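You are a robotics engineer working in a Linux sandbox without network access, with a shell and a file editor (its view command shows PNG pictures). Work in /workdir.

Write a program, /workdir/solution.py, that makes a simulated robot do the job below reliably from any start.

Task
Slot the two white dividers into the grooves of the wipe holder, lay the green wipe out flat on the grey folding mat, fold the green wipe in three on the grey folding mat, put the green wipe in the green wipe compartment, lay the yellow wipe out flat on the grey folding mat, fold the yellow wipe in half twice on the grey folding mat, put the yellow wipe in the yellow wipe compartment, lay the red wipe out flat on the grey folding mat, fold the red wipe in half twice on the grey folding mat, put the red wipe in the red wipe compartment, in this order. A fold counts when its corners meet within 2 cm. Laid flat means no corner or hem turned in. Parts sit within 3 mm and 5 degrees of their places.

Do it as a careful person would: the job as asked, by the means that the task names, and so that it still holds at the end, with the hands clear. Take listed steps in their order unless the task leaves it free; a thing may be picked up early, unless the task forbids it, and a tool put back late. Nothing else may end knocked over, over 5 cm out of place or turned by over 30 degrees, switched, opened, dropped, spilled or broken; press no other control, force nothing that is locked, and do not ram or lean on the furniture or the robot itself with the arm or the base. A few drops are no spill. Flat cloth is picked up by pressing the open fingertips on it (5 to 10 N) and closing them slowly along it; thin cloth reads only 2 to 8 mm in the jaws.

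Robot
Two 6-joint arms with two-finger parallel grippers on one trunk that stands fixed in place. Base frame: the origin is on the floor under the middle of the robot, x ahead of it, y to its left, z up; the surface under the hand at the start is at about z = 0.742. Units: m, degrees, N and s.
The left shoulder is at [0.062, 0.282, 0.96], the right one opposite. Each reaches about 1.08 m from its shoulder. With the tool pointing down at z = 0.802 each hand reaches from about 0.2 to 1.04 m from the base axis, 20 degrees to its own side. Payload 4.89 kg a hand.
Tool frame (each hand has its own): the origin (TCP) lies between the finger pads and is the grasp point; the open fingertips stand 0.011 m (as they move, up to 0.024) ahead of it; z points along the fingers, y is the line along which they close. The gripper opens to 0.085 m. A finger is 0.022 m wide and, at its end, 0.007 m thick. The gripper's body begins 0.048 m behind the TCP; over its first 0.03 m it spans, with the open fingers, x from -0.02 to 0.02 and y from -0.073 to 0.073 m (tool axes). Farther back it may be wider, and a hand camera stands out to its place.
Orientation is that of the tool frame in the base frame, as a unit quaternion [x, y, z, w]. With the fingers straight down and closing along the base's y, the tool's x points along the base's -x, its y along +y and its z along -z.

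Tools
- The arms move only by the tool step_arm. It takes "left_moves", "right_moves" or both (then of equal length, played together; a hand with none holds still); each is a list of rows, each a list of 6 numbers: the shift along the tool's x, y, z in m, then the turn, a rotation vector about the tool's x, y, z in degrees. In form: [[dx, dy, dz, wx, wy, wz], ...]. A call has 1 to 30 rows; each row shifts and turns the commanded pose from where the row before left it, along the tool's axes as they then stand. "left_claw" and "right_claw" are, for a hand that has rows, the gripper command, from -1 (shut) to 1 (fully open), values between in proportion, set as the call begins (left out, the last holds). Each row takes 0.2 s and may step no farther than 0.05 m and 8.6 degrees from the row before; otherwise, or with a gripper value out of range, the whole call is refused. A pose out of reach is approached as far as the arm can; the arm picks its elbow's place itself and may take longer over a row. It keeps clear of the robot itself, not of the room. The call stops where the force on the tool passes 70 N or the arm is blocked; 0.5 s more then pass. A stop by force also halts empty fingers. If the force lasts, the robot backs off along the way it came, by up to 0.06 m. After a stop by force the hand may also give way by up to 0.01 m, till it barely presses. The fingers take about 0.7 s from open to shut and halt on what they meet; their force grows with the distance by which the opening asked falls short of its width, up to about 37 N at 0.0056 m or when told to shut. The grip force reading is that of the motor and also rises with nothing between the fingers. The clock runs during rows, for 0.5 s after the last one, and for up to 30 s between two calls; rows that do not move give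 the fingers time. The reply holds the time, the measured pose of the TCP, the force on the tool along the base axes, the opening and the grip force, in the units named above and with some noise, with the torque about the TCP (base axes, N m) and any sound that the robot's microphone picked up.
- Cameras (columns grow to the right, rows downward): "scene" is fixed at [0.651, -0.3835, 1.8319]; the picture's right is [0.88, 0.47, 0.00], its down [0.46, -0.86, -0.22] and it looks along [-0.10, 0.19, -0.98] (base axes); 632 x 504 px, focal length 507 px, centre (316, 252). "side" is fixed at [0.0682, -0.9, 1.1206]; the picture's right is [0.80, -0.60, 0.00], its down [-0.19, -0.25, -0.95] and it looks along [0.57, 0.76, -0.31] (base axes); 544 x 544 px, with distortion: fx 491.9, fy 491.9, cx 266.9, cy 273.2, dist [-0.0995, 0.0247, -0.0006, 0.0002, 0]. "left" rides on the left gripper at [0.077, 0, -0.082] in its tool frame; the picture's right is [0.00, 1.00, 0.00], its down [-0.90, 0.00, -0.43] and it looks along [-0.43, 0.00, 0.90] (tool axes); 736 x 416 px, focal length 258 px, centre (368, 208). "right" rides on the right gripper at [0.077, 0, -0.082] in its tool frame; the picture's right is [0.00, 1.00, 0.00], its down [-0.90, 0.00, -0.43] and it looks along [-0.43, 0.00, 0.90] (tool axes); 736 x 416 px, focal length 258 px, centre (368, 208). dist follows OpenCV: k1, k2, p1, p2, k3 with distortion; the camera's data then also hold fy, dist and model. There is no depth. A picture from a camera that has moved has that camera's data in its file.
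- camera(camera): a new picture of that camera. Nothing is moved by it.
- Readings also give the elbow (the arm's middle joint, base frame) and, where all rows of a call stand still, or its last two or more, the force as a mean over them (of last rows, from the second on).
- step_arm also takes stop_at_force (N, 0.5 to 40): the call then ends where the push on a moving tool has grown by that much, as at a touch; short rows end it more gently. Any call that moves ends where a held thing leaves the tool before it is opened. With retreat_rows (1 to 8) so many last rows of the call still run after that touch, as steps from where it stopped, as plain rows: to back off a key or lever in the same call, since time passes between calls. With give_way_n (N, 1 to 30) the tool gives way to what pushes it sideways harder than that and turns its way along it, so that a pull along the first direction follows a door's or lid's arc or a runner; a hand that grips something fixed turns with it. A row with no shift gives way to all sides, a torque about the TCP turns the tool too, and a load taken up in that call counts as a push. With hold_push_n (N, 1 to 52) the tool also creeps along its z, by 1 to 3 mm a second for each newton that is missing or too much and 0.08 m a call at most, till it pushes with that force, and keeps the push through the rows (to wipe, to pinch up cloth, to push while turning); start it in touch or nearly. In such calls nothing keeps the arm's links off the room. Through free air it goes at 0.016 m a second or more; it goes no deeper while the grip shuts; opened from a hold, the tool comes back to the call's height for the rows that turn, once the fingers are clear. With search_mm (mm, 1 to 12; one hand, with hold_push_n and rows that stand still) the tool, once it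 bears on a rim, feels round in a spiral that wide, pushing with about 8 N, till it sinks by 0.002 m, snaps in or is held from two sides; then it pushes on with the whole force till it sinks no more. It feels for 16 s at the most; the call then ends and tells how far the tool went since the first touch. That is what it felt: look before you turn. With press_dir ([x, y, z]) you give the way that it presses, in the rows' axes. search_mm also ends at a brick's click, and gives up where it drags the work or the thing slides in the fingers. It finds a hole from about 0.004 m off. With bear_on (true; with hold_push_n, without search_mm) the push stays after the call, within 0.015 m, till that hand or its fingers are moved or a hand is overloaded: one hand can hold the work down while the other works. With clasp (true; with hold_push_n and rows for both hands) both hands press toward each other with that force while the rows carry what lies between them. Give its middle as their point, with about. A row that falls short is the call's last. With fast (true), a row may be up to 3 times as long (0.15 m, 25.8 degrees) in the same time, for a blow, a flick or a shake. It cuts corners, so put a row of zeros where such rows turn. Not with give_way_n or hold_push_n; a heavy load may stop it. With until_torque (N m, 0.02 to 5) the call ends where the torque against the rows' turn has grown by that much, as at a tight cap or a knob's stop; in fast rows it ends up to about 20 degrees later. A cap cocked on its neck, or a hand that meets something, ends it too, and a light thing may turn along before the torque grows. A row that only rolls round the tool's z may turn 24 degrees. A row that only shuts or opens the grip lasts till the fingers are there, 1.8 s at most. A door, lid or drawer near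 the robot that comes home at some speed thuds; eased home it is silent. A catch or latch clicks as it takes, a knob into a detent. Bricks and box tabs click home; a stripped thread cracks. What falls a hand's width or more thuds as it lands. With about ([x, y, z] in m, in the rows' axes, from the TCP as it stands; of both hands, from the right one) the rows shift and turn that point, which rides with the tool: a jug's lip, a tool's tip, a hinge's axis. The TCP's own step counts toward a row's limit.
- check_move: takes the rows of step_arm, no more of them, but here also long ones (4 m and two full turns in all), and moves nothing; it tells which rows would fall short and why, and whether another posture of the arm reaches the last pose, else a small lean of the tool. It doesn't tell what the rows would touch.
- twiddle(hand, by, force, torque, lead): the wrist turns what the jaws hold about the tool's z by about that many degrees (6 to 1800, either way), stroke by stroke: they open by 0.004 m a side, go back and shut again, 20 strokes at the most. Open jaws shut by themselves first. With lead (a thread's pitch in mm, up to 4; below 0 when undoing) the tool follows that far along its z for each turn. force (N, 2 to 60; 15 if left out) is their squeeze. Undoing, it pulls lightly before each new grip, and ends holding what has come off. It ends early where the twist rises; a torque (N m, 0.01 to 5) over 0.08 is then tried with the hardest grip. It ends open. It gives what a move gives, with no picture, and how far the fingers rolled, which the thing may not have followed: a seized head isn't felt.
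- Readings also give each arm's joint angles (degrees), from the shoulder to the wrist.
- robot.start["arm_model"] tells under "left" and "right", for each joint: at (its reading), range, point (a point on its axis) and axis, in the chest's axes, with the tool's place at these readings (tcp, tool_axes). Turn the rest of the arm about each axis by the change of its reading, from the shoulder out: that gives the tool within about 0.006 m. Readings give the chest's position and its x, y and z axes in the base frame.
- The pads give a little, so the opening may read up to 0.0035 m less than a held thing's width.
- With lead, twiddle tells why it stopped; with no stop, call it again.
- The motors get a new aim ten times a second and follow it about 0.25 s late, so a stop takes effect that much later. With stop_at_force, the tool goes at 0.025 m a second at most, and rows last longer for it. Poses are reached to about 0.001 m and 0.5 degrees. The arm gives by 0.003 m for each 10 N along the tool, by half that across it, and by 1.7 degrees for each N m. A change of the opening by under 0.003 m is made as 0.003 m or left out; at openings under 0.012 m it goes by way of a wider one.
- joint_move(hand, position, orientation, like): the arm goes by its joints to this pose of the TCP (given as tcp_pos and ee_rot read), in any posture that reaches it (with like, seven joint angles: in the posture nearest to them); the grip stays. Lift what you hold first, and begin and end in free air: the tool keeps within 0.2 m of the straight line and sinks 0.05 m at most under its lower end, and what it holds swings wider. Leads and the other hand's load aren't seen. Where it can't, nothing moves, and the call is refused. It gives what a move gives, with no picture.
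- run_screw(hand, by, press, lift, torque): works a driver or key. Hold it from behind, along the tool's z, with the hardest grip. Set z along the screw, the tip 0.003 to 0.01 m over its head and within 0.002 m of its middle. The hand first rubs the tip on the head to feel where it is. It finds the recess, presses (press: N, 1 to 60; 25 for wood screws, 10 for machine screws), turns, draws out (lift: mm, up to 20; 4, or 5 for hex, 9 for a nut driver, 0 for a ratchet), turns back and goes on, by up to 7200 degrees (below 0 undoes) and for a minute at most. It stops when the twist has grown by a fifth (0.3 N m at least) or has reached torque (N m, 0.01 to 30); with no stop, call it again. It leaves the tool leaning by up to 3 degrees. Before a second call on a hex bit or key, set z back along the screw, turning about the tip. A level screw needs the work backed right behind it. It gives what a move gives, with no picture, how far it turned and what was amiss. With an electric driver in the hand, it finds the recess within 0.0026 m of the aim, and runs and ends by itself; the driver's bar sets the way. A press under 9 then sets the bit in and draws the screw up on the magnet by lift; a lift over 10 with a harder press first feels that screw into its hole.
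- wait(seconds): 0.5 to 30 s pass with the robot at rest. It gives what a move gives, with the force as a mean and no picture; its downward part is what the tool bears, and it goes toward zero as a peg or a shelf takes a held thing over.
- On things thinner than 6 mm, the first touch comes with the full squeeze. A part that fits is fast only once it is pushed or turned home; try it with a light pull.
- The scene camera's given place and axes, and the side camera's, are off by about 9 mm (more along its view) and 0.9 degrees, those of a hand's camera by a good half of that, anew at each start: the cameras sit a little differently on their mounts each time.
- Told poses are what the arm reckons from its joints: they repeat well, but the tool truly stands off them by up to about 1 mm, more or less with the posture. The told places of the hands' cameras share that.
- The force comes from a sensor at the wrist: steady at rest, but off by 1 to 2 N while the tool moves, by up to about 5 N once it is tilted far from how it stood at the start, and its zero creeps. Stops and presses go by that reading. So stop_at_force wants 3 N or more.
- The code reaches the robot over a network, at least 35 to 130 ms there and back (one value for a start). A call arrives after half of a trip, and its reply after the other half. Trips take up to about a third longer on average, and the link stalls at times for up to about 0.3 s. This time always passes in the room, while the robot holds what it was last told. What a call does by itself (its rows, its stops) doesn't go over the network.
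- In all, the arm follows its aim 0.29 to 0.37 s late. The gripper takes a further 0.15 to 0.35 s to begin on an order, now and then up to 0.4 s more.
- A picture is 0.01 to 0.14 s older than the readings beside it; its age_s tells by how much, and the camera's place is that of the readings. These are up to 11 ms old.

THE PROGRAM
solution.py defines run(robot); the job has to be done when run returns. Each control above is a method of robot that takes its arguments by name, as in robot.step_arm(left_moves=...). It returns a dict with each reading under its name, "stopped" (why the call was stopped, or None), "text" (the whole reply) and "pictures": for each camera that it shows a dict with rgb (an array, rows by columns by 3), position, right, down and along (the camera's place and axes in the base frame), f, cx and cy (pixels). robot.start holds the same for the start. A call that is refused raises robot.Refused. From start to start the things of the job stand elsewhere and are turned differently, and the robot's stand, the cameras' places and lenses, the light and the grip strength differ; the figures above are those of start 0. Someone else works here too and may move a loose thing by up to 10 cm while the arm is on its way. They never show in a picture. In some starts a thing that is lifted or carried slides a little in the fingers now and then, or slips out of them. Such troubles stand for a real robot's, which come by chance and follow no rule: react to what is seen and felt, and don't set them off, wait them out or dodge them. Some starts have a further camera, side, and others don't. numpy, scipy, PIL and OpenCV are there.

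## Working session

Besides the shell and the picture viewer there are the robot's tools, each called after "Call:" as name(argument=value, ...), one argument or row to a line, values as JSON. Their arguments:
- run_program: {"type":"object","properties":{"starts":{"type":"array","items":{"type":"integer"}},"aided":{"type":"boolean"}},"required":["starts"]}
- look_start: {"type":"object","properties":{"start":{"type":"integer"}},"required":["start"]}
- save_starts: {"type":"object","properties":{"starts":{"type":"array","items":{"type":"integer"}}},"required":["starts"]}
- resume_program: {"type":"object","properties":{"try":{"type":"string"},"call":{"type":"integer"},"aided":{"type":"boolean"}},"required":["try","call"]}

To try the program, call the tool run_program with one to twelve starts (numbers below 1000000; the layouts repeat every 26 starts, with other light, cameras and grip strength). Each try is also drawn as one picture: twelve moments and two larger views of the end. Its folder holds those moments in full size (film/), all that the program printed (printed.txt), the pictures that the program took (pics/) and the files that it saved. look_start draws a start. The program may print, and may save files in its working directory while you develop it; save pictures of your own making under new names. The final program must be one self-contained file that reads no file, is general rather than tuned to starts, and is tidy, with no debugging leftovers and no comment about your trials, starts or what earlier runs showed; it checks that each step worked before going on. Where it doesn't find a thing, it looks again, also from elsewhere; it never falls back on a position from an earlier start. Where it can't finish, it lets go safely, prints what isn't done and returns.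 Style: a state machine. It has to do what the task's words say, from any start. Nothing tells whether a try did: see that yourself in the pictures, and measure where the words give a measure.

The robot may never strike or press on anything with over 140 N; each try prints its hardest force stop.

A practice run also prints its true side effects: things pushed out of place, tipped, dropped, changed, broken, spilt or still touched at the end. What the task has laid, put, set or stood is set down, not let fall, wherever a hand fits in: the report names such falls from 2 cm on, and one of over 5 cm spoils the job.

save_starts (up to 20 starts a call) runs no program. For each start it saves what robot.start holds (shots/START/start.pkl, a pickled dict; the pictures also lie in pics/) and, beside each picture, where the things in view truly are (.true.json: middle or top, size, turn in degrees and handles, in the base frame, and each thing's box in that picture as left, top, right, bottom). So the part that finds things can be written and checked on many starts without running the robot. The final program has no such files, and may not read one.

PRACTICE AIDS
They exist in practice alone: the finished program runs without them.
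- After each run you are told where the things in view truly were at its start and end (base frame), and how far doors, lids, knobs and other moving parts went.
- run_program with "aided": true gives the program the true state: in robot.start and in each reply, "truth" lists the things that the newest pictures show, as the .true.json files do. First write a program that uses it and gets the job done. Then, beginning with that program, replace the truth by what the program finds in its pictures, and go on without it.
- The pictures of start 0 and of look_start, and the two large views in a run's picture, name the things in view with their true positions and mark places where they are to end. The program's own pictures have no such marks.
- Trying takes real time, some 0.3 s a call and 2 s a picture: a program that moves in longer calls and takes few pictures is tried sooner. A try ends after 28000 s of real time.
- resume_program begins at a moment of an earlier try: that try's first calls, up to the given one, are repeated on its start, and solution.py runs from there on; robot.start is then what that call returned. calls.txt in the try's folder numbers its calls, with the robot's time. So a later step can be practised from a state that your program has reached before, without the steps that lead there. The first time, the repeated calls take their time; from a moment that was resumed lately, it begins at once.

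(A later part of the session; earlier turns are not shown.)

View /workdir/tmp/v.png

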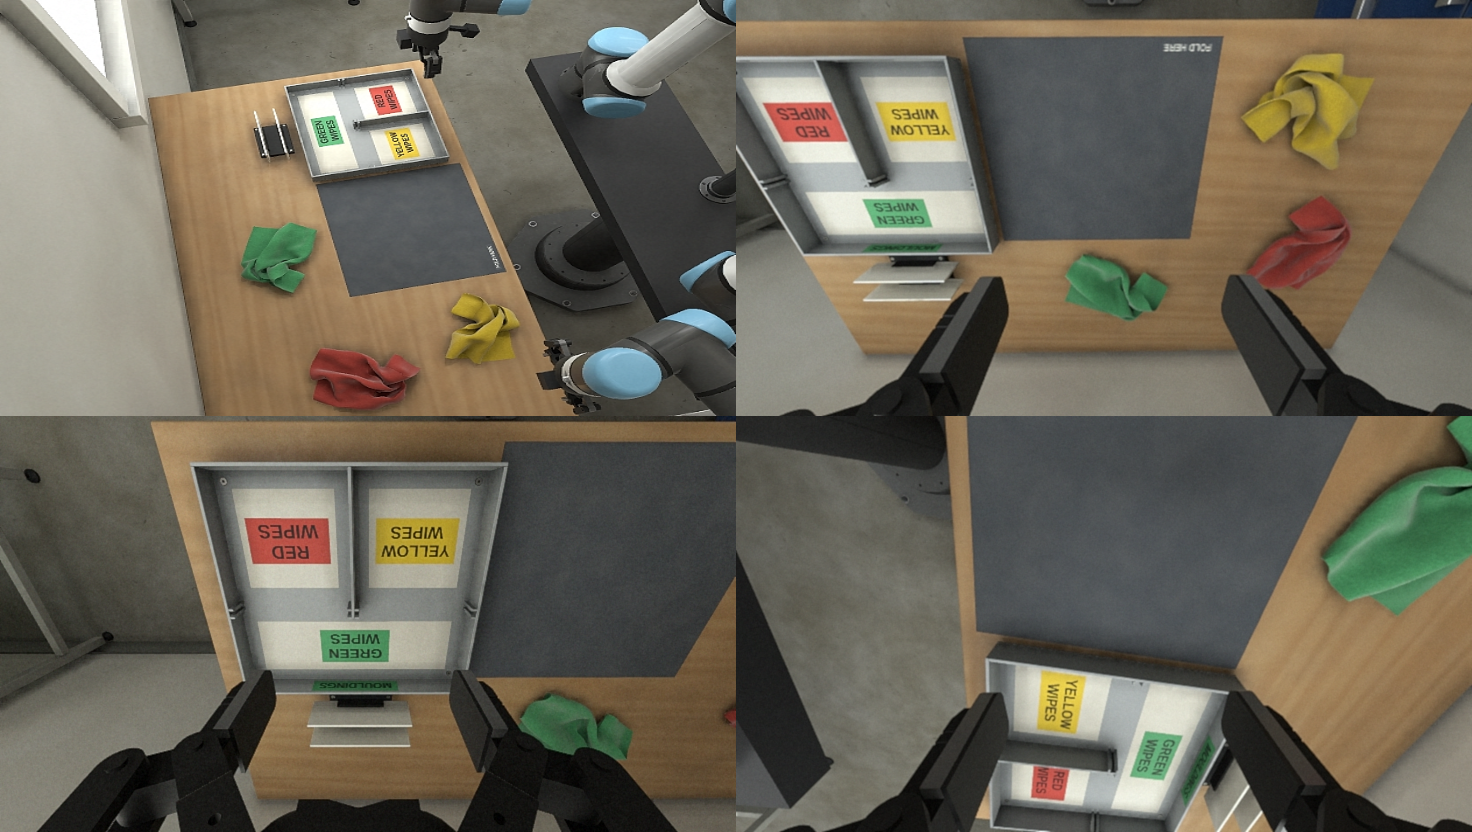

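```bash
cd /workdir && wc -l src/*.py && cat src/a_head.py src/b_motion.py
```

```text
   53 src/a_head.py
  186 src/b_motion.py
  113 src/c_camera.py
  162 src/d_survey.py
   73 src/dbg.py
  128 src/e_cell.py
  164 src/f_dividers.py
  129 src/g_shape.py
  213 src/h_cloth.py
  206 src/i_flat.py
  340 src/j_fold.py
  192 src/k_job.py
 1959 total
"""Slots two dividers into a wipe holder, then flattens, folds and stows three wipes."""
from collections import Counter
from dataclasses import dataclass, replace
from enum import Enum, auto

import cv2
import numpy as np
from scipy import ndimage
from scipy.optimize import least_squares
from scipy.spatial.transform import Rotation

HANDS = ("left", "right")
SIDE = {"left": 1.0, "right": -1.0}
OTHER = {"left": "right", "right": "left"}
UP = np.array([0.0, 0.0, 1.0])


class StepFailed(Exception):
    """A step did not give the result that it should."""


def unit(v):
    v = np.asarray(v, float)
    return v / max(np.linalg.norm(v), 1e-9)


def dist(a, b):
    return float(np.linalg.norm(np.asarray(a) - np.asarray(b)))


def perp(v):
    return np.array([-v[1], v[0]])


def cross(a, b):
    return a[0] * b[1] - a[1] * b[0]


def heading(v):
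    return float(np.degrees(np.arctan2(v[1], v[0])))


def toward(degrees):
    return np.array([np.cos(np.radians(degrees)), np.sin(np.radians(degrees))])


def wrap(degrees, period=360.0):
    return (degrees + period / 2) % period - period / 2


def at(xy, z):
    return np.array([xy[0], xy[1], z], float)


# ---------------------------------------------------------------- arms

FULL_OPENING = 0.085
TIP = 0.024                 # fingertips ahead of the TCP with the jaws nearly shut
FINGER = 0.007              # thickness of a fingertip
TOOL_LENGTH = 0.242         # wrist centre to TCP
WRIST_LINK = 0.100
WRIST_OFFSET = 0.134        # wrist centre beside the plane of the arm
ARM_SPAN = 0.812            # upper arm and forearm, almost stretched
MOST_ROLL = 172.0           # of the last joint


@dataclass(frozen=True)
class Pose:
    """A TCP pose. The hand camera faces along `yaw`; `lean` is the horizontal
    direction in which the fingers point, its length their angle from the vertical."""
    pos: np.ndarray
    yaw: float = 0.0
    lean: tuple = (0.0, 0.0)

    @property
    def axes(self):
        tilt = Rotation.from_rotvec([self.lean[1], -self.lean[0], 0.0], degrees=True)
        turn = Rotation.from_euler("z", self.yaw, degrees=True)
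        return (tilt * turn).as_matrix() @ np.diag([-1.0, 1.0, -1.0])

    @property
    def tip(self):
        return self.pos + TIP * self.axes[:, 2]

    @staticmethod
    def with_tip(tip, yaw=0.0, lean=(0.0, 0.0)):
        pose = Pose(np.asarray(tip, float), yaw, tuple(lean))
        return pose.shifted(-TIP * pose.axes[:, 2])

    @staticmethod
    def from_axes(pos, axes, near_yaw):
        z = axes[:, 2]
        lean = unit(z[:2]) * np.degrees(np.arccos(np.clip(-z[2], -1, 1)))
        turn = Pose(pos, 0.0, lean).axes.T @ axes
        yaw = -np.degrees(np.arctan2(turn[1, 0], turn[0, 0]))
        return Pose(np.array(pos, float), near_yaw + wrap(yaw - near_yaw), tuple(lean))

    def shifted(self, by):
        return replace(self, pos=self.pos + np.asarray(by, float))

    def raised(self, by):
        return self.shifted(by * UP)

    def at_height(self, z):
        return replace(self, pos=at(self.pos, z))

    def blend(self, other, t):
        lean = (1 - t) * np.asarray(self.lean) + t * np.asarray(other.lean)
        return Pose((1 - t) * self.pos + t * other.pos, (1 - t) * self.yaw + t * other.yaw, tuple(lean))

    def angle_to(self, other):
        halves = [self.blend(other, t).axes for t in (0.0, 0.05, 0.95, 1.0)]
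        return float(max(20 * np.degrees(Rotation.from_matrix(a.T @ b).magnitude()) for a, b in (halves[:2], halves[2:])))


def eased(poses, rows):
    if rows == 1:
        return poses
    table = np.array([[*p.pos, p.yaw, *p.lean] for p in poses])
    table = np.pad(table, ((rows - 1, rows - 1), (0, 0)), mode="edge")
    means = np.lib.stride_tricks.sliding_window_view(table, rows, axis=0).mean(axis=-1)
    return [Pose(m[:3], m[3], tuple(m[4:])) for m in means]


def claw_for(opening):
    return float(np.clip(2 * opening / FULL_OPENING - 1, -1, 1))


class Arms:
    """Turns paths of poses into step_arm calls and keeps track of the commanded poses."""

    def __init__(self, robot):
        self.robot = robot
        self.reading = robot.start
        chest = np.array(robot.start["chest position"])
        self.shoulder = {h: chest + robot.start["arm_model"][h]["point"][0] for h in HANDS}
        self.aim = {h: self.measured(h) for h in HANDS}

    def measured(self, hand):
        axes = Rotation.from_quat(self.reading[hand + "_ee_rot"]).as_matrix()
        joints = self.reading[hand + "_joint angles"]
        return Pose.from_axes(self.reading[hand + "_tcp_pos"], axes, SIDE[hand] * (joints[-1] - joints[0]))

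    def opening(self, hand):
        return self.reading[hand + "_opening"]

    def force(self, hand):
        return np.array(self.reading.get(hand + "_mean force", self.reading[hand + "_force"]))

    def posture(self, hand, pose):
        """The distance from the shoulder to the end of the forearm, and the angle of the last joint."""
        x, _, z = pose.axes.T
        centre = pose.pos - TOOL_LENGTH * z
        out = (centre - self.shoulder[hand])[:2]
        azimuth = heading(out) + SIDE[hand] * np.degrees(np.arcsin(min(1.0, WRIST_OFFSET / np.linalg.norm(out))))
        normal = at(perp(toward(azimuth)), 0.0)
        link = unit(np.cross(z, normal))
        forearm_end = centre - WRIST_LINK * link + SIDE[hand] * WRIST_OFFSET * normal
        roll, upright_roll = np.degrees(np.arctan2(np.cross(link, x) @ z, -link @ x)), pose.yaw - azimuth
        return dist(forearm_end, self.shoulder[hand]), upright_roll + wrap(roll - upright_roll)

    def spare_reach(self, hand, pose):
        """How far the pose is inside the arm's reach (m); below zero it is out of reach."""
        span, roll = self.posture(hand, pose)
        return min(ARM_SPAN - span, span - 0.17, (MOST_ROLL - abs(roll)) / 100)

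    def within_reach(self, hand, pose, level=False, spare=0.012):
        """The pose, leaned outward about the fingertips as far as the reach asks for.
        With `level` it leans only about the closing line, so both fingertips stay equally high."""
        out = unit((pose.pos - self.shoulder[hand])[:2])
        if level:
            out = toward(pose.yaw) * np.sign(out @ toward(pose.yaw))
        tries = [Pose.with_tip(pose.tip, pose.yaw, np.asarray(pose.lean) + angle * out) for angle in range(0, 46, 3)]
        fitting = [p for p in tries if self.spare_reach(hand, p) >= spare]
        return fitting[0] if fitting else max(tries, key=lambda p: self.spare_reach(hand, p))

    def move(self, paths, step=0.048, opening=None, rest=0, ease=1, **options):
        """Leads one or both hands through their poses; returns why it was stopped, or None.
        `ease` spreads each change of speed over so many rows, which keeps a hanging cloth from swinging."""
        paths = {h: [p] if isinstance(p, Pose) else list(p) for h, p in paths.items()}
        turn_step = 24.0 if options.get("fast") else 8.3
        poses = {h: [self.aim[h]] for h in paths}
        for goals in zip(*paths.values()):
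            legs = [(h, poses[h][-1], goal) for h, goal in zip(paths, goals)]
            count = max(max(dist(a.pos, b.pos) / step, a.angle_to(b) / turn_step) for _, a, b in legs)
            count = max(1, int(np.ceil(count)))
            for h, a, b in legs:
                poses[h] += [a.blend(b, k / count) for k in range(1, count + 1)]
        for h in paths:
            poses[h] = eased(poses[h], ease) + [poses[h][-1]] * rest
        total = len(next(iter(poses.values()))) - 1
        for first in range(0, total, 30):
            part = {h: poses[h][first:first + 31] for h in paths}
            call = {h + "_moves": [self._row(a, b) for a, b in zip(p, p[1:])] for h, p in part.items()}
            if opening is not None:
                call.update({h + "_claw": claw_for(opening) for h in paths})
            t_real, t_sim = time.time(), self.reading["t"]  #DBG
            self.reading = self.robot.step_arm(**call, **options)
            dbg_move(self, part, t_real, t_sim, options)  #DBG
            for h in paths:
                self._track(h, part[h][-1], pressing=bool(options.keys() & {"hold_push_n", "stop_at_force"}))
            if self.reading["stopped"]:
                return self.reading["stopped"]
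        return None

    def would_meet(self, goals):
        """Whether the arms would be in each other's way with the hands at these poses."""
        if len(goals) < 2:
            return False
        over = {h: self.within_reach(h, goal.raised(0.1)) for h, goal in goals.items()}
        paths = {h: [self.aim[h].blend(over[h], t) for t in (0.0, 0.25, 0.5, 0.75, 1.0)] + [goals[h]] for h in goals}
        reply = self.robot.check_move(**{h + "_moves": [self._row(a, b) for a, b in zip(p, p[1:])] for h, p in paths.items()})
        log('CHECK', reply['text'][:200])  #DBG
        return "other arm" in reply["text"]

    def swing(self, hand, pose):
        """Takes a hand to the pose by its joints, into the posture that the arm had at the start."""
        self.reading = self.robot.joint_move(hand=hand, position=pose.pos.tolist(), like=list(self.robot.start[hand + "_joint angles"]),
                                             orientation=Rotation.from_matrix(pose.axes).as_quat().tolist())
        self.aim[hand] = self.measured(hand)

    def grip(self, hands, opening, rest=0, **options):
        return self.move({h: self.aim[h] for h in hands}, opening=opening, rest=rest, **options)

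    def _track(self, hand, wanted, pressing):
        """Where the arm did not get to its aim, the robot goes on from where the tool stands."""
        actual = self.measured(hand)
        if pressing:
            along = actual.axes[:, 2]
            actual = actual.shifted(0.0003 * max(0.0, -self.force(hand) @ along) * along)
        arrived = dist(actual.pos, wanted.pos) < 0.0012 and actual.angle_to(wanted) < 0.7
        self.aim[hand] = wanted if arrived else actual

    @staticmethod
    def _row(a, b):
        shift = a.axes.T @ (b.pos - a.pos)
        turn = Rotation.from_matrix(a.axes.T @ b.axes).as_rotvec(degrees=True)
        return [round(float(v), 6) for v in (*shift, *turn)]
```

```bash
cd /workdir && cat src/h_cloth.py src/j_fold.py
```

```text
# ---------------------------------------------------------------- handling cloth

PLY = 0.001                 # thickness of one layer
BITE = 0.034                # how much cloth a pinch gathers at a hem
PINCH_OPENING = 0.039
HELD = 0.0005               # the jaws read more than this with cloth between them
JAMMED = 0.0055             # and more than this where the gathered cloth stands crosswise between them


def tip_shortfall(opening):
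    """How far the fingertips stand back from their shut position at this opening."""
    return 0.0567 - np.sqrt(0.057 ** 2 - (opening / 2 - 0.006) ** 2)


def spreading_lean(apart):
    """Hands that work close together lean away from each other."""
    return float(np.interp(apart, (0.10, 0.23), (30.0, 0.0)))


@dataclass(frozen=True)
class Grip:
    """A pinch across an edge of a wipe. The inner finger stays where it is set down on the cloth;
    the outer one runs along the ground and gathers all layers against it."""
    edge: np.ndarray
    inward: np.ndarray
    yaw: float
    layers: int = 1
    lean: float = 0.0       # about the closing line, the fingers pointing along the yaw
    ground: float = MAT_Z
    bite: float = BITE
    tug: float = 0.0        # so far the inner finger first draws the top layer inward, which curls a fold up
    hover = 0.003

    @property
    def opening(self):
        return self.bite + 0.005 + self.tug

    @property
    def push(self):
        return (7.0, 7.0, 10.0, 15.0, 15.0)[self.layers]

    @property
    def drift(self):
        return at(self.tug * self.inward, 0.0)

    @property
    def stages(self):
        if self.layers < 3:
            return 0.026, 0.013, 0.0
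        return tuple(np.linspace(self.opening, 0.014, round(self.bite / 0.01) + 1)[0 if self.tug else 1:])

    def pose(self, opening):
        """The hand tilts as it shuts, so that the outer finger stays down."""
        gap = max(opening, 0.006)
        rise = (1.0, 2.0, 1.5, 3.5, 2.5)[self.layers] * PLY
        slope = rise / ((self.opening if self.layers < 2 else gap) + FINGER)
        height = self.ground + slope * (gap / 2 + FINGER) + 0.011 * abs(np.sin(np.radians(self.lean)))
        lean = np.degrees(np.arcsin(slope)) * self.inward + self.lean * toward(self.yaw)
        pose = Pose.with_tip(at(self.edge + (self.bite - gap / 2) * self.inward, height), self.yaw, lean)
        return pose.shifted(tip_shortfall(opening) * pose.axes[:, 2])


@dataclass(frozen=True)
class Ridge:
    """A pinch on the line of a fold, which runs along the yaw. Both fingers draw the cloth in and raise it."""
    middle: np.ndarray
    yaw: float
    opening, hover, push, drift, stages = 0.045, 0.004, 7.0, (0.0, 0.0, 0.0), (0.0343, 0.0237, 0.013)

    def pose(self, opening):
        pose = Pose.with_tip(at(self.middle, MAT_Z), self.yaw)
        return pose.shifted(tip_shortfall(opening) * pose.axes[:, 2])


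class Cloth:
    """What the hands do with a wipe."""

    def __init__(self, cell):
        self.cell, self.arms = cell, cell.arms

    def fitted(self, hand, grip):
        """The grip, leaned as far as the arm's reach asks for; None if it is out of reach."""
        out = np.sign((grip.edge - self.arms.shoulder[hand][:2]) @ toward(grip.yaw))
        for extra in range(0, 31, 3):
            leaned = replace(grip, lean=grip.lean + out * extra)
            pose = leaned.pose(grip.opening)
            if min(self.arms.spare_reach(hand, p) for p in (pose, pose.raised(0.045))) > 0.01:
                return leaned
            if out * grip.lean < 0:
                break
        return None

    def holds(self, hands):
        return all(self.arms.opening(h) > HELD for h in hands)

    def approach(self, poses, opening, colour, shape):
        """Brings the hands down to their poses, after a last look whether the wipe still lies as `shape` has it."""
        self.cell.travel(self.cell.make_room({h: pose.raised(0.042) for h, pose in poses.items()}), opening=opening)
        if has_moved(self.cell.look(next(iter(poses))), colour, shape):
            raise StepFailed("the wipe has been moved")
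        if self.arms.move(poses, step=0.022):
            raise StepFailed("a hand met something above the wipe")

    def pinch(self, grips, colour, shape):
        opening = max(grip.opening for grip in grips.values())
        self.approach({h: grip.pose(opening).raised(grip.hover) for h, grip in grips.items()}, opening, colour, shape)
        self.gather(grips)

    def gather(self, grips):
        """Presses the open fingertips on the cloth and closes them slowly along it."""
        arms, kind = self.arms, max(grips.values(), key=lambda grip: grip.push)
        poses = {h: grip.pose(kind.opening) for h, grip in grips.items()}
        arms.grip(grips, None, rest=2, hold_push_n=kind.push)
        for opening in kind.stages:
            if kind.stages[-1]: dbg_stage(self, grips)  #DBG
            lift = {h: arms.aim[h].pos[2] - poses[h].pos[2] for h in grips}
            poses = {h: grip.pose(opening).shifted(grip.drift) for h, grip in grips.items()}
            arms.move({h: poses[h].raised(lift[h]) for h in grips}, opening=opening, hold_push_n=kind.push)
        if kind.stages[-1]:
            dbg_stage(self, grips)  #DBG
            arms.move({h: arms.aim[h].raised(0.0003 * kind.push) for h in grips})
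            arms.grip(grips, 0.0)
        else:
            self.settle(grips)
        log('PINCH', [(h[0], getattr(g, 'layers', 'R'), round(getattr(g, 'lean', 0)), arms.opening(h)) for h, g in grips.items()])  #DBG
        if not self.holds(grips):
            raise StepFailed("the pinch did not catch the wipe")

    def settle(self, hands):
        """Shuts the jaws firmly; where the gathered cloth jams them, they ease and shut again."""
        arms = self.arms
        if max(arms.opening(h) for h in hands) > 0.003:
            arms.grip(hands, 0.0)
        jammed = [h for h in hands if arms.opening(h) > JAMMED]
        if jammed:
            arms.grip(jammed, max(arms.opening(h) for h in jammed) + 0.006)
            arms.grip(jammed, 0.0)

    def carry(self, paths, **options):
        """Leads the holding hands through their poses."""
        arms = self.arms
        stopped = arms.move({h: [arms.within_reach(h, p) for p in path] for h, path in paths.items()}, **options)
        if not self.holds(paths):
            raise StepFailed("the wipe slipped from the fingers")
        short = max(dist(arms.measured(h).tip, path[-1].tip) for h, path in paths.items())
        if (stopped or short > 0.02) and "stop_at_force" not in options:
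            raise StepFailed("a hand was held up on its way")

    def smooth_off(self, ways, layers):
        """Lets go, and strokes the gathered edge flat with the hind finger."""
        arms, opening = self.arms, 0.05
        arms.grip(ways, opening)
        paths = {}
        for h, way in ways.items():
            here = arms.aim[h]
            level = here.raised(MAT_Z + (layers + 3.5) * PLY - tip_shortfall(opening) - here.tip[2])
            reach = opening / 2 + BITE + 0.006
            paths[h] = [level, level.shifted(at(reach * way, 0.0)), level.shifted(at(reach * way, 0.05))]
        arms.move({h: [arms.within_reach(h, p, level=True) for p in path] for h, path in paths.items()}, step=0.014)

    def draw_out(self, hand):
        """Hangs the wipe from one hand and lays it out aslant across the mat."""
        mat, here = self.cell.mat, self.arms.aim[hand]
        start, end = mat.place((-0.15, -0.10)), mat.place((0.11, 0.15))
        way = unit(end - start)
        yaw = heading(way) - 90
        self.carry({hand: [Pose.with_tip(at(here.tip, MAT_Z + 0.32), here.yaw),
                           Pose.with_tip(at(start, MAT_Z + 0.39), yaw)]}, ease=4)
        self.carry({hand: [Pose.with_tip(at(start, MAT_Z + 0.33), yaw),
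                           Pose.with_tip(at(end, MAT_Z + 0.010), yaw)]}, step=0.04, ease=4)
        self.smooth_off({hand: way}, 4)

    def spread(self):
        """Hangs the wipe taut between both hands and draws it over the table's edge onto the mat."""
        mat, arms = self.cell.mat, self.arms

        def poses(width, lean, *places):
            middle = 0.012 + max(0.0, width / 2 - 0.13)
            yaws = {h: mat.turn - 90 * SIDE[h] for h in HANDS}
            return {h: [Pose.with_tip(at(mat.place((x, middle + SIDE[h] * width / 2)), MAT_Z + z), yaws[h],
                                      lean * toward(yaws[h])) for x, z in places] for h in HANDS}

        width = dist(arms.aim["left"].tip, arms.aim["right"].tip)
        lean = spreading_lean(width)
        paths = poses(width, lean, (-0.12, 0.30), (-0.215, 0.30))
        self.carry({h: [arms.aim[h].raised(0.10)] + paths[h] for h in HANDS}, ease=3)
        self.carry(poses(0.37, lean, (-0.215, 0.30)), step=0.01, stop_at_force=3)
        width = dist(arms.aim["left"].tip, arms.aim["right"].tip) - 0.006
        log('width', round(width, 3))  #DBG
        self.carry(poses(width, spreading_lean(width), (-0.215, 0.20), (-0.08, 0.12), (0.105, 0.006)), step=0.035, ease=4)
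        self.smooth_off({h: toward(mat.turn) for h in HANDS}, 1)

    def stroke(self, hand, start, end):
        """Strokes just above the cloth with the shut fingers, which lays down what stands up."""
        yaw = wrap(heading(end - start) + 90, 180)
        first, last = (Pose.with_tip(at(p, MAT_Z + 3.5 * PLY), yaw) for p in (start, end))
        path = [self.arms.within_reach(hand, p) for p in (first.raised(0.04), first, last, last.raised(0.04))]
        self.cell.travel(self.cell.make_room({hand: path[0]}), opening=0.0)
        self.arms.move({hand: path[1:]}, step=0.016)

    def let_go(self):
        """Frees the hands after a mishap. A wipe that hangs from a hand is laid on the mat first."""
        arms, self.cell.keeper = self.arms, None
        holding = [h for h in HANDS if HELD < arms.opening(h) < 0.02 and arms.aim[h].tip[2] > MAT_Z + 0.03]
        for hand in HANDS:
            if hand not in holding[:1] and arms.opening(hand) < 0.03:
                arms.grip([hand], PINCH_OPENING)
        if holding:
            hand, other = holding[0], OTHER[holding[0]]
            arms.move({other: arms.within_reach(other, arms.aim[other].shifted((0.0, 0.06 * SIDE[other], 0.06)))})
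            self.cell.travel({other: self.cell.parked(other)})
            self.draw_out(hand)

# ---------------------------------------------------------------- folding and putting away

# A wipe's size along the mat's x and y, as shares of its side: flat, and after each fold.
IN_THREE = ((1.0, 1.0), (1 / 3, 1.0))
IN_HALF_TWICE = ((1.0, 1.0), (1.0, 1 / 2), (1 / 2, 1 / 2))
FOLDS = {"green": IN_THREE, "yellow": IN_HALF_TWICE, "red": IN_HALF_TWICE}
TABLE_EDGE = -0.19          # along the mat's x
OVERHANG = 0.025            # by so much the end of a halved wipe sticks out, to be taken by its faces
TWO_LAYERS = 0.00215        # the jaws read more than this with two flat layers between them
RIDGE_INSET = 0.015         # a fold is pinched up this far from its ends
LAYING_LEAN = 35            # hands that lean less than this leave a fold standing up


@dataclass(frozen=True)
class Tolerance:
    """By how much a folded wipe may be too small, too large, blunt at a corner, and short in its top layer."""
    small: float
    large: float
    blunt: float
    setback: float


OVERHANGING = Tolerance(0.024, 0.012, 0.0095, 0.017)
ON_MAT = {IN_HALF_TWICE: Tolerance(0.014, 0.0155, 0.0095, 0.016), IN_THREE: Tolerance(0.014, 0.018, 0.012, 0.026)}
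STOWED = {IN_HALF_TWICE: Tolerance(0.020, 0.013, 0.012, 0.018), IN_THREE: Tolerance(0.040, 0.013, 0.0135, 0.042)}


def top_layer_setback(view, z, shape, corners, k):
    """How far from the corner k of the outline the top layer ends, which shows as a sharp line of shade."""
    cell, size, margin = 0.0005, 120, 10
    sides = np.array([unit(corners[(k + way) % 4] - corners[k]) for way in (1, -1)])
    grid = corners[k] + cell * np.dstack(np.meshgrid(range(size), range(size))) @ sides
    shade = np.log(view.sample(view.rgb, lifted(grid, z)).sum(axis=-1) + 10)
    outline = (shape.points - corners[k]) @ np.linalg.inv(sides) / cell + margin
    inside = 1.0 - grown(~filled(outline, (size + 2 * margin,) * 2), 7)[margin:-margin, margin:-margin]
    fine, coarse = (ndimage.gaussian_filter(shade * inside, sigma) / (ndimage.gaussian_filter(inside, sigma) + 1e-6)
                    for sigma in (1.2, 5.0))
    lines, (run, start) = (fine - coarse) * inside, np.meshgrid(np.arange(64), np.arange(90))
    slanted = [np.array([start + slope * run, run + 8]) for slope in np.arange(-1.2, 0.31, 0.05)]
    setbacks = []
    for images in ((lines, inside), (lines.T, inside.T)):
        total, count = (np.array([ndimage.map_coordinates(image, line, order=1).sum(axis=1) for line in slanted]) for image in images)
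        strength = (np.abs(total) / np.sqrt(64 * np.maximum(count, 32))).max(axis=0)
        peaks = (strength > max(0.035, 0.5 * strength.max())) & (strength == ndimage.maximum_filter1d(strength, 9))
        setbacks.append(cell * np.flatnonzero(peaks).max(initial=0))
    return float(np.hypot(*setbacks))


def place_between(near, far, share):
    """Where that share of a flat wipe's side lies; the far hem, which the hands held last, stays a little gathered."""
    return near + (0.5 * (FRINGE + share * WIPE_SIDE) + 0.5 * share * (dist(near, far) + 2 * FRINGE)) * unit(far - near)


def slanted_pose(point, z, inward, opening, turn, lean=45.0):
    """Slanted jaws, one above the other, with the lower pad's end at the point and this high above the mat."""
    angle = np.radians(lean)
    tip = at(point, MAT_Z + z) + max(opening, 0.004) / 2 * at(np.cos(angle) * inward, np.sin(angle))
    pose = Pose.with_tip(tip, wrap(heading(inward) + turn), lean * inward)
    return pose.shifted(tip_shortfall(opening) * pose.axes[:, 2])


class Folder:
    """Folds a wipe that lies flat on the mat and puts it in its compartment.
    A fold is made by pinching up its line with both hands and laying it down to one side."""

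    def __init__(self, cell, cloth, colour):
        self.cell, self.arms, self.cloth, self.colour = cell, cell.arms, cloth, colour
        self.compartment = Frame(cell.holder.place(LABELS[colour]), cell.holder.turn)
        self.in_three = FOLDS[colour] is IN_THREE
        self.side = self.length = WIPE_SIDE
        self.crest = float(np.clip(cell.mat.origin[0] - cell.mat.origin[1] - 0.41, 0.035, 0.12))     # the mat's y of the first fold in half
        self.attempts = 0
        self.misses = 0         # of the overhanging corner
        self.curled_up = False  # it stood too high for the fingers at the last miss
        self.inset = 0.0        # how far from that corner the right hand holds the hems

    def is_true(self, sheet, view, z, folds, frame, tolerance):
        """Whether the wipe looks as it should after so many folds. The frame has its own corners at the far right."""
        corners = sheet.in_frame(frame)
< truncated lines 294-312 >
... = wipe_shape(view, self.colour, self.cell.holder, mat.origin, z=z)
        dbg_fold(self.cell, self.colour, f'look{folds}')  #DBG
        if not whole:
            raise StepFailed("the folded wipe is not in view")
        sheet, tolerance = Sheet(shape), OVERHANGING if self.cell.keeper else ON_MAT[FOLDS[self.colour]]
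        log('OUT', (1000 * mat.local(sheet.in_frame(mat))).round().astype(int).tolist())  #DBG
        if not (sheet.is_square_to(mat) and self.is_true(sheet, view, z, folds, mat, tolerance)):
            raise StepFailed("the fold is not true")
        return sheet

    def fold(self, sheet):
        """Makes the first fold of a flat wipe."""
        self.side, self.length = sheet.sides.mean(), sheet.size_in(self.cell.mat)[0].mean()
        self.attempts, self.misses, self.curled_up = self.attempts + 1, 0, False
        if self.in_three:
            self.fold_in_three(sheet)
        else:
            self.fold_in_half(sheet)

    def fold_in_three(self, sheet):
        """The line a third in from the near hem goes onto the far hem; the near third trails and lies on top."""
        near_right, far_right, far_left, near_left = sheet.in_frame(self.cell.mat)
        way = unit(far_left + far_right - near_left - near_right)
        sides = {"left": (near_left, far_left), "right": (near_right, far_right)}
        grips = {h: Ridge(place_between(near, far, 0.3125) - SIDE[h] * RIDGE_INSET * perp(way), heading(way) - 90 * SIDE[h])
                 for h, (near, far) in sides.items()}
        self.cloth.pinch(grips, self.colour, sheet.shape)

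        def path(lean):
            """It aims a little to the left, since towing the strip draws its top layer to the right."""
            return self.swing(way + 0.04 * perp(way), (0.03, 0.045, 0.0), (0.075, 0.088, 0.0), (0.10, 0.086, 0.2 * lean),
                              (0.135, 0.045, 0.67 * lean), (0.5625 * self.side + 0.007, 0.009, lean))

        lean = next((lean for lean in range(45, 0, -5)
                     if all(self.arms.spare_reach(h, poses[-1]) > 0.04 for h, poses in path(lean).items())), 0)
        log('lean', lean)  #DBG
        self.cloth.carry(path(lean), step=0.018, ease=2)
        self.slip_off({h: way for h in HANDS})
        dbg_now(self.cell, self.colour, 'turned')  #DBG
        if lean < LAYING_LEAN:
            self.pat_down({h: far - SIDE[h] * RIDGE_INSET * perp(way) for h, (_, far) in sides.items()}, way)

    def fold_in_half(self, sheet):
        """The halved wipe is drawn leftward onto the mat, with its near end over the table's edge.
        The left hand keeps hold of that end."""
        arms, mat = self.arms, self.cell.mat
        near_right, far_right, far_left, near_left = sheet.in_frame(mat)
        near, far = (near_right + near_left) / 2, (far_right + far_left) / 2
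        ahead, leftward = unit(far - near), toward(mat.turn + 90)
        self.cloth.pinch({"left": Ridge(near + RIDGE_INSET * ahead, heading(ahead)),
                          "right": Ridge(far - RIDGE_INSET * ahead, heading(ahead))}, self.colour, sheet.shape)
        end = TABLE_EDGE - OVERHANG + RIDGE_INSET
        along = {"left": end, "right": end + dist(arms.aim["left"].tip, arms.aim["right"].tip)}

        def paths(*places):
            """A place is a distance short of the goal, a height and a lean backward."""
            return {h: [Pose.with_tip(at(mat.place((along[h] + 0.3 * short, self.crest - short)), MAT_Z + z), mat.turn, -lean * leftward)
                        for short, z, lean in places] for h in HANDS}

        lean = next((lean for lean in range(45, 0, -5)
                     if all(arms.spare_reach(h, p[0]) > 0.02 for h, p in paths((0.0, 0.008, lean)).items())), 0)
        log('lean', lean)  #DBG
        run = min(self.crest + 0.145, 0.22)
        hung = paths((run, 0.142, 0.0))
        self.cloth.carry({h: [arms.aim[h].raised(0.142)] + hung[h] for h in HANDS}, step=0.035, ease=3)
        dbg_hang(self.cloth, 'left', 'hung')  #DBG
        self.cloth.carry(paths((run - 0.01, 0.130, 0.0), (0.14, 0.118, 0.0), (0.095, 0.104, 0.1 * lean), (0.04, 0.06, 0.6 * lean), (0.0, 0.008, lean)),
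                         step=0.018, ease=2)
        self.slip_off({"right": leftward})
        self.cell.keeper = "left"

    def take_corner(self, sheet):
        """The right hand gets one finger under the hems' corner that overhangs the table, swings it up and shuts on it.
        Tells whether it holds both layers; if not, it has let go again."""
        arms, mat = self.arms, self.cell.mat
        near, far = sheet.in_frame(mat)[:2]
        inward = unit(far - near)
        on_table = (mat.local(far)[0] - TABLE_EDGE) / (inward @ toward(mat.turn))
        overhang = self.length - on_table
        log('OVER', round(1000 * overhang), round(1000 * (TABLE_EDGE - mat.local(near)[0])), round(1000 * self.length), round(1000 * self.side))  #DBG
        if not 0.01 < overhang < 0.04:
            raise StepFailed("the wipe does not overhang the table as it should")
        brink = far - on_table * inward + 0.018 * perp(inward)

        def pose(out, z, opening=FULL_OPENING):
            return slanted_pose(brink - out * inward, z, inward, opening, 90)

        self.cloth.approach({"right": pose(overhang + 0.008, -0.012)}, FULL_OPENING, self.colour, sheet.shape)
        arms.move({"right": pose(0.005, -0.044)}, step=0.014, rest=1)
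        swing = [pose(max(out * overhang, 0.005), max(z * overhang, -0.044)) for out, z in ((0.1, -1.35), (0.38, -0.6), (0.25, 0.08))]
        top = (0.25 * overhang - 0.005, 0.004 if self.curled_up else 0.014)
        arms.move({"right": swing + [pose(*top)]}, step=0.009)
        if P['snaps']: snap(self.cell.robot, 'right')  #DBG
        for opening in (0.05, 0.024):
            arms.move({"right": pose(*top, opening)}, opening=opening, rest=2)
        if P['snaps']: snap(self.cell.robot, 'right')  #DBG
        arms.grip(["right"], 0.0, rest=1)
        if P['snaps']: snap(self.cell.robot, 'right')  #DBG
        log('PINCH', 'face', arms.opening('right'), arms.opening('left'))  #DBG
        dbg_now(self.cell, self.colour, 'pinched')  #DBG
        self.inset = overhang - 0.005
        if arms.opening("right") > TWO_LAYERS:
            return True
        self.misses += 1
        self.curled_up = arms.opening("right") < HELD and not self.curled_up
        arms.move({"right": pose(*top, 0.04)}, opening=0.04, rest=2)
        arms.move({"right": [pose(overhang + 0.008, 0.0, 0.04), pose(overhang + 0.02, 0.06, 0.04)]}, step=0.012)
        if self.misses > 2:
            raise StepFailed("the fingers did not catch the corner")
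        return False

    def fold_in_half_again(self, sheet):
        """Both hands turn the near end over onto the far one: the left holds it by the first fold, the right by the hems."""
        arms = self.arms
        near_right, far_right, far_left, near_left = sheet.in_frame(self.cell.mat)
        way = unit(far_left + far_right - near_left - near_right)
        starts = {h: arms.aim[h].tip[:2] for h in HANDS}
        goals = {h: starts[h] + ((far - starts[h]) @ way - inset) * way - 0.003 * perp(way)
                 for h, far, inset in (("left", far_left, RIDGE_INSET + 0.003), ("right", far_right, self.inset))}

        def tip(hand, share, z):
            return at(starts[hand] + share * (goals[hand] - starts[hand]), MAT_Z + z)

        def hems(share, z, lean):
            return Pose.with_tip(tip("right", share, z), heading(way) + 90, lean * way)

        def fold(share, z, roll, back, lean):
            return Pose.with_tip(tip("left", share, z), heading(way) + roll, -back * way - lean * perp(way))

        lean = next((lean for lean in range(45, 0, -5) if arms.spare_reach("right", hems(1.1, 0.02, -lean)) > 0.02), 0)
        roll = next((roll for roll in range(180, 120, -2) if arms.spare_reach("left", fold(1.0, 0.011, roll, 0.0, 55.0)) > 0.015), 120)
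        log('lean', lean, 'roll', roll)  #DBG
        arc = ((0.15, 0.055), (0.33, 0.095), (0.5, 0.105), (0.71, 0.085), (0.89, 0.04), (1.0, 0.011))
        leans = (30.0, 10.0, 0.0, -0.25 * lean, -0.67 * lean, -lean)
        turns = ((28.0, 20.0, 42.0), (58.0, 18.0, 56.0), (88.0, 8.0, 64.0), (115.0, 0.0, 64.0), (0.9 * roll, 0.0, 60.0), (roll, 0.0, 55.0))
        self.cloth.carry({"right": [hems(*place, lean) for place, lean in zip(arc, leans)],
                          "left": [fold(*place, *turn) for place, turn in zip(arc, turns)]}, step=0.018, ease=2)
        dbg_now(self.cell, self.colour, 'placed')  #DBG
        if P['snaps']: snap(self.cell.robot, 'right', None); snap(self.cell.robot, 'left', None)  #DBG
        self.cell.keeper = None
        self.slip_off({"right": way, "left": perp(way)})

    def swing(self, way, *places):
        """Paths for both hands; a place is a distance along `way`, a height and a lean backward."""
        return {h: [Pose.with_tip(at(here.tip[:2] + along * way, MAT_Z + z), here.yaw, np.asarray(here.lean) - lean * way)
                    for along, z, lean in places] for h, here in self.arms.aim.items()}

    def slip_off(self, ways):
        """Opens the leaning jaws and draws them off over the edge that they held."""
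        arms = self.arms
        arms.move({h: arms.aim[h].raised(0.005) for h in ways}, opening=0.016, rest=1)
        arms.move({h: [arms.within_reach(h, arms.aim[h].shifted(at(ahead * way, up))) for ahead, up in ((0.025, 0.012), (0.035, 0.06))]
                   for h, way in ways.items()}, step=0.015)

    def pat_down(self, ends, way):
        """The shut fingers come from behind, tip over the ends of a fold that stands up and press them."""
        arms = self.arms

        def poses(*places):
            return {h: [arms.within_reach(h, Pose.with_tip(at(end - back * way, MAT_Z + 3 * PLY + up), arms.aim[h].yaw))
                        for back, up in places] for h, end in ends.items()}

        arms.move(poses((0.040, 0.05), (0.036, 0.020)), opening=0.0, step=0.025)
        arms.move(poses((0.022, 0.014), (0.014, 0.008), (0.009, 0.002)), step=0.009, rest=1)
        arms.move(poses((0.009, 0.05)), step=0.025)

    def stow(self, sheet):
        if self.in_three:
            self.stow_strip(sheet)
        else:
            self.stow_square(sheet)

    def inside(self, yaw, *places):
        """Poses with the fingertips at places in the compartment's frame."""
        return [Pose.with_tip(at(self.compartment.place((x, y)), z), self.compartment.turn + yaw) for x, y, z in places]

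    def stow_strip(self, sheet):
        """The right hand gathers the strip's right end, with a bite long enough for all three layers to buckle,
        and tows it over the wall into its compartment."""
        arms, bite = self.arms, 0.055
        near_right, far_right, far_left, near_left = sheet.in_frame(self.cell.mat)
        right, left = (near_right + far_right) / 2, (near_left + far_left) / 2
        grip = Grip(right, unit(left - right), heading(left - right) - 90, 3, bite=bite)
        self.cloth.pinch({"right": self.cloth.fitted("right", grip) or grip}, self.colour, sheet.shape)
        dbg_now(self.cell, self.colour, 'pinched')  #DBG
        aside = -0.4 * np.clip(self.compartment.local(left)[0], -0.05, 0.05)      # steering wide brings the tail into line
        y = bite - 0.153
        self.cloth.carry({"right": [arms.aim["right"].raised(0.06)]}, step=0.025, ease=2)
        dbg_now(self.cell, self.colour, 'pinched up')  #DBG
        self.cloth.carry({"right": self.inside(0.0, (aside, 0.21, RIM_Z + 0.045), (0.75 * aside, 0.11, RIM_Z + 0.043))}, step=0.025, ease=2)
        self.cell.look('left'); self.cell.look('scene'); dbg_fold(self.cell, self.colour, 'midtow')  #DBG
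        self.cloth.carry({"right": self.inside(0.0, (0.5 * aside, y + 0.10, RIM_Z + 0.04), (0.0, y + 0.045, RIM_Z + 0.005),
                                               (0.0, y, FLOOR_Z + 0.008))}, step=0.025, ease=2)
        dbg_now(self.cell, self.colour, 'laid')  #DBG
        if P['snaps']: snap(self.cell.robot, 'right')  #DBG
        arms.grip(["right"], 0.07)
        if P['snaps']: snap(self.cell.robot, 'right')  #DBG
        arms.move({"right": self.inside(0.0, (0.0, y - 0.01, FLOOR_Z + 0.03), (0.0, y - 0.01, FLOOR_Z + 0.08))}, step=0.014)

    def stow_square(self, sheet):
        """The right hand takes the square by its last fold, hangs it outside the compartment and draws it in over the wall."""
        arms, bite = self.arms, 0.045
        near_right, far_right, far_left, near_left = sheet.in_frame(self.cell.mat)
        nose = (near_right + near_left) / 2
        inward = unit(sheet.middle - nose)
        grip = Grip(nose, inward, heading(inward) - 90, 4, bite=bite, tug=0.006)
        self.cloth.pinch({"right": self.cloth.fitted("right", grip) or grip}, self.colour, sheet.shape)
        dbg_now(self.cell, self.colour, 'pinched')  #DBG
        if P['snaps']: snap(self.cell.robot, 'right')  #DBG
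        here, yaw = arms.aim["right"], 90.0

        def places(*places):
            return self.inside(yaw, *[(x, 0.0, z) for x, z in places])

        lifted = [Pose.with_tip(at(here.tip[:2] + 0.02 * inward, MAT_Z + 0.06), here.yaw, 0.4 * np.asarray(here.lean)),
                  Pose.with_tip(at(here.tip[:2] + 0.06 * inward, RIM_Z + 0.16), here.yaw)]
        self.cloth.carry({"right": lifted + places((-0.13, RIM_Z + 0.16))}, step=0.035, ease=3)
        dbg_hang(self.cloth, 'right', 'high %.4f' % self.arms.opening('right'))  #DBG
        if P['snaps']: snap(self.cell.robot, 'right', None)  #DBG
        self.cloth.carry({"right": places((-0.13, RIM_Z + 0.09), (-0.06, RIM_Z + 0.08), (0.04 - bite, RIM_Z + 0.035),
                                          (0.063 - bite, FLOOR_Z + 0.008))}, step=0.022, ease=2)
        if P['snaps']: snap(self.cell.robot, 'right')  #DBG
        dbg_now(self.cell, self.colour, 'laid')  #DBG
        arms.grip(["right"], 0.03)
        arms.move({"right": places((0.063 - bite, FLOOR_Z + 0.035), (0.063 - bite, FLOOR_Z + 0.08))}, step=0.014)

    def is_stowed(self):
        """Whether the wipe lies folded within the walls of its compartment."""
        place, z = Frame(self.compartment.origin, self.compartment.turn + 180), FLOOR_Z + 0.005
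        view = self.cell.look_at("right", place.origin, 0.33 if self.in_three else 0.28)
        dbg_fold(self.cell, self.colour, 'STOWED')  #DBG
        shape, whole = wipe_shape(view, self.colour, self.cell.holder, place.origin, 0.25, z)
        if not whole:
            return False
        beyond = (np.abs(place.local(shape.points)) - COMPARTMENT_HALF[self.colour]).max()
        log('BEYOND', round(1000 * beyond), (1000 * place.local(shape.middle)).round())  #DBG
        return self.is_true(Sheet(shape), view, z, -1, place, STOWED[FOLDS[self.colour]]) and beyond < 0.006

    def top_corner(self, stowed):
        """The way from the folded wipe's middle to a free corner of its top layer."""
        return toward(self.cell.mat.turn + (135 if stowed or self.in_three else -45))
```

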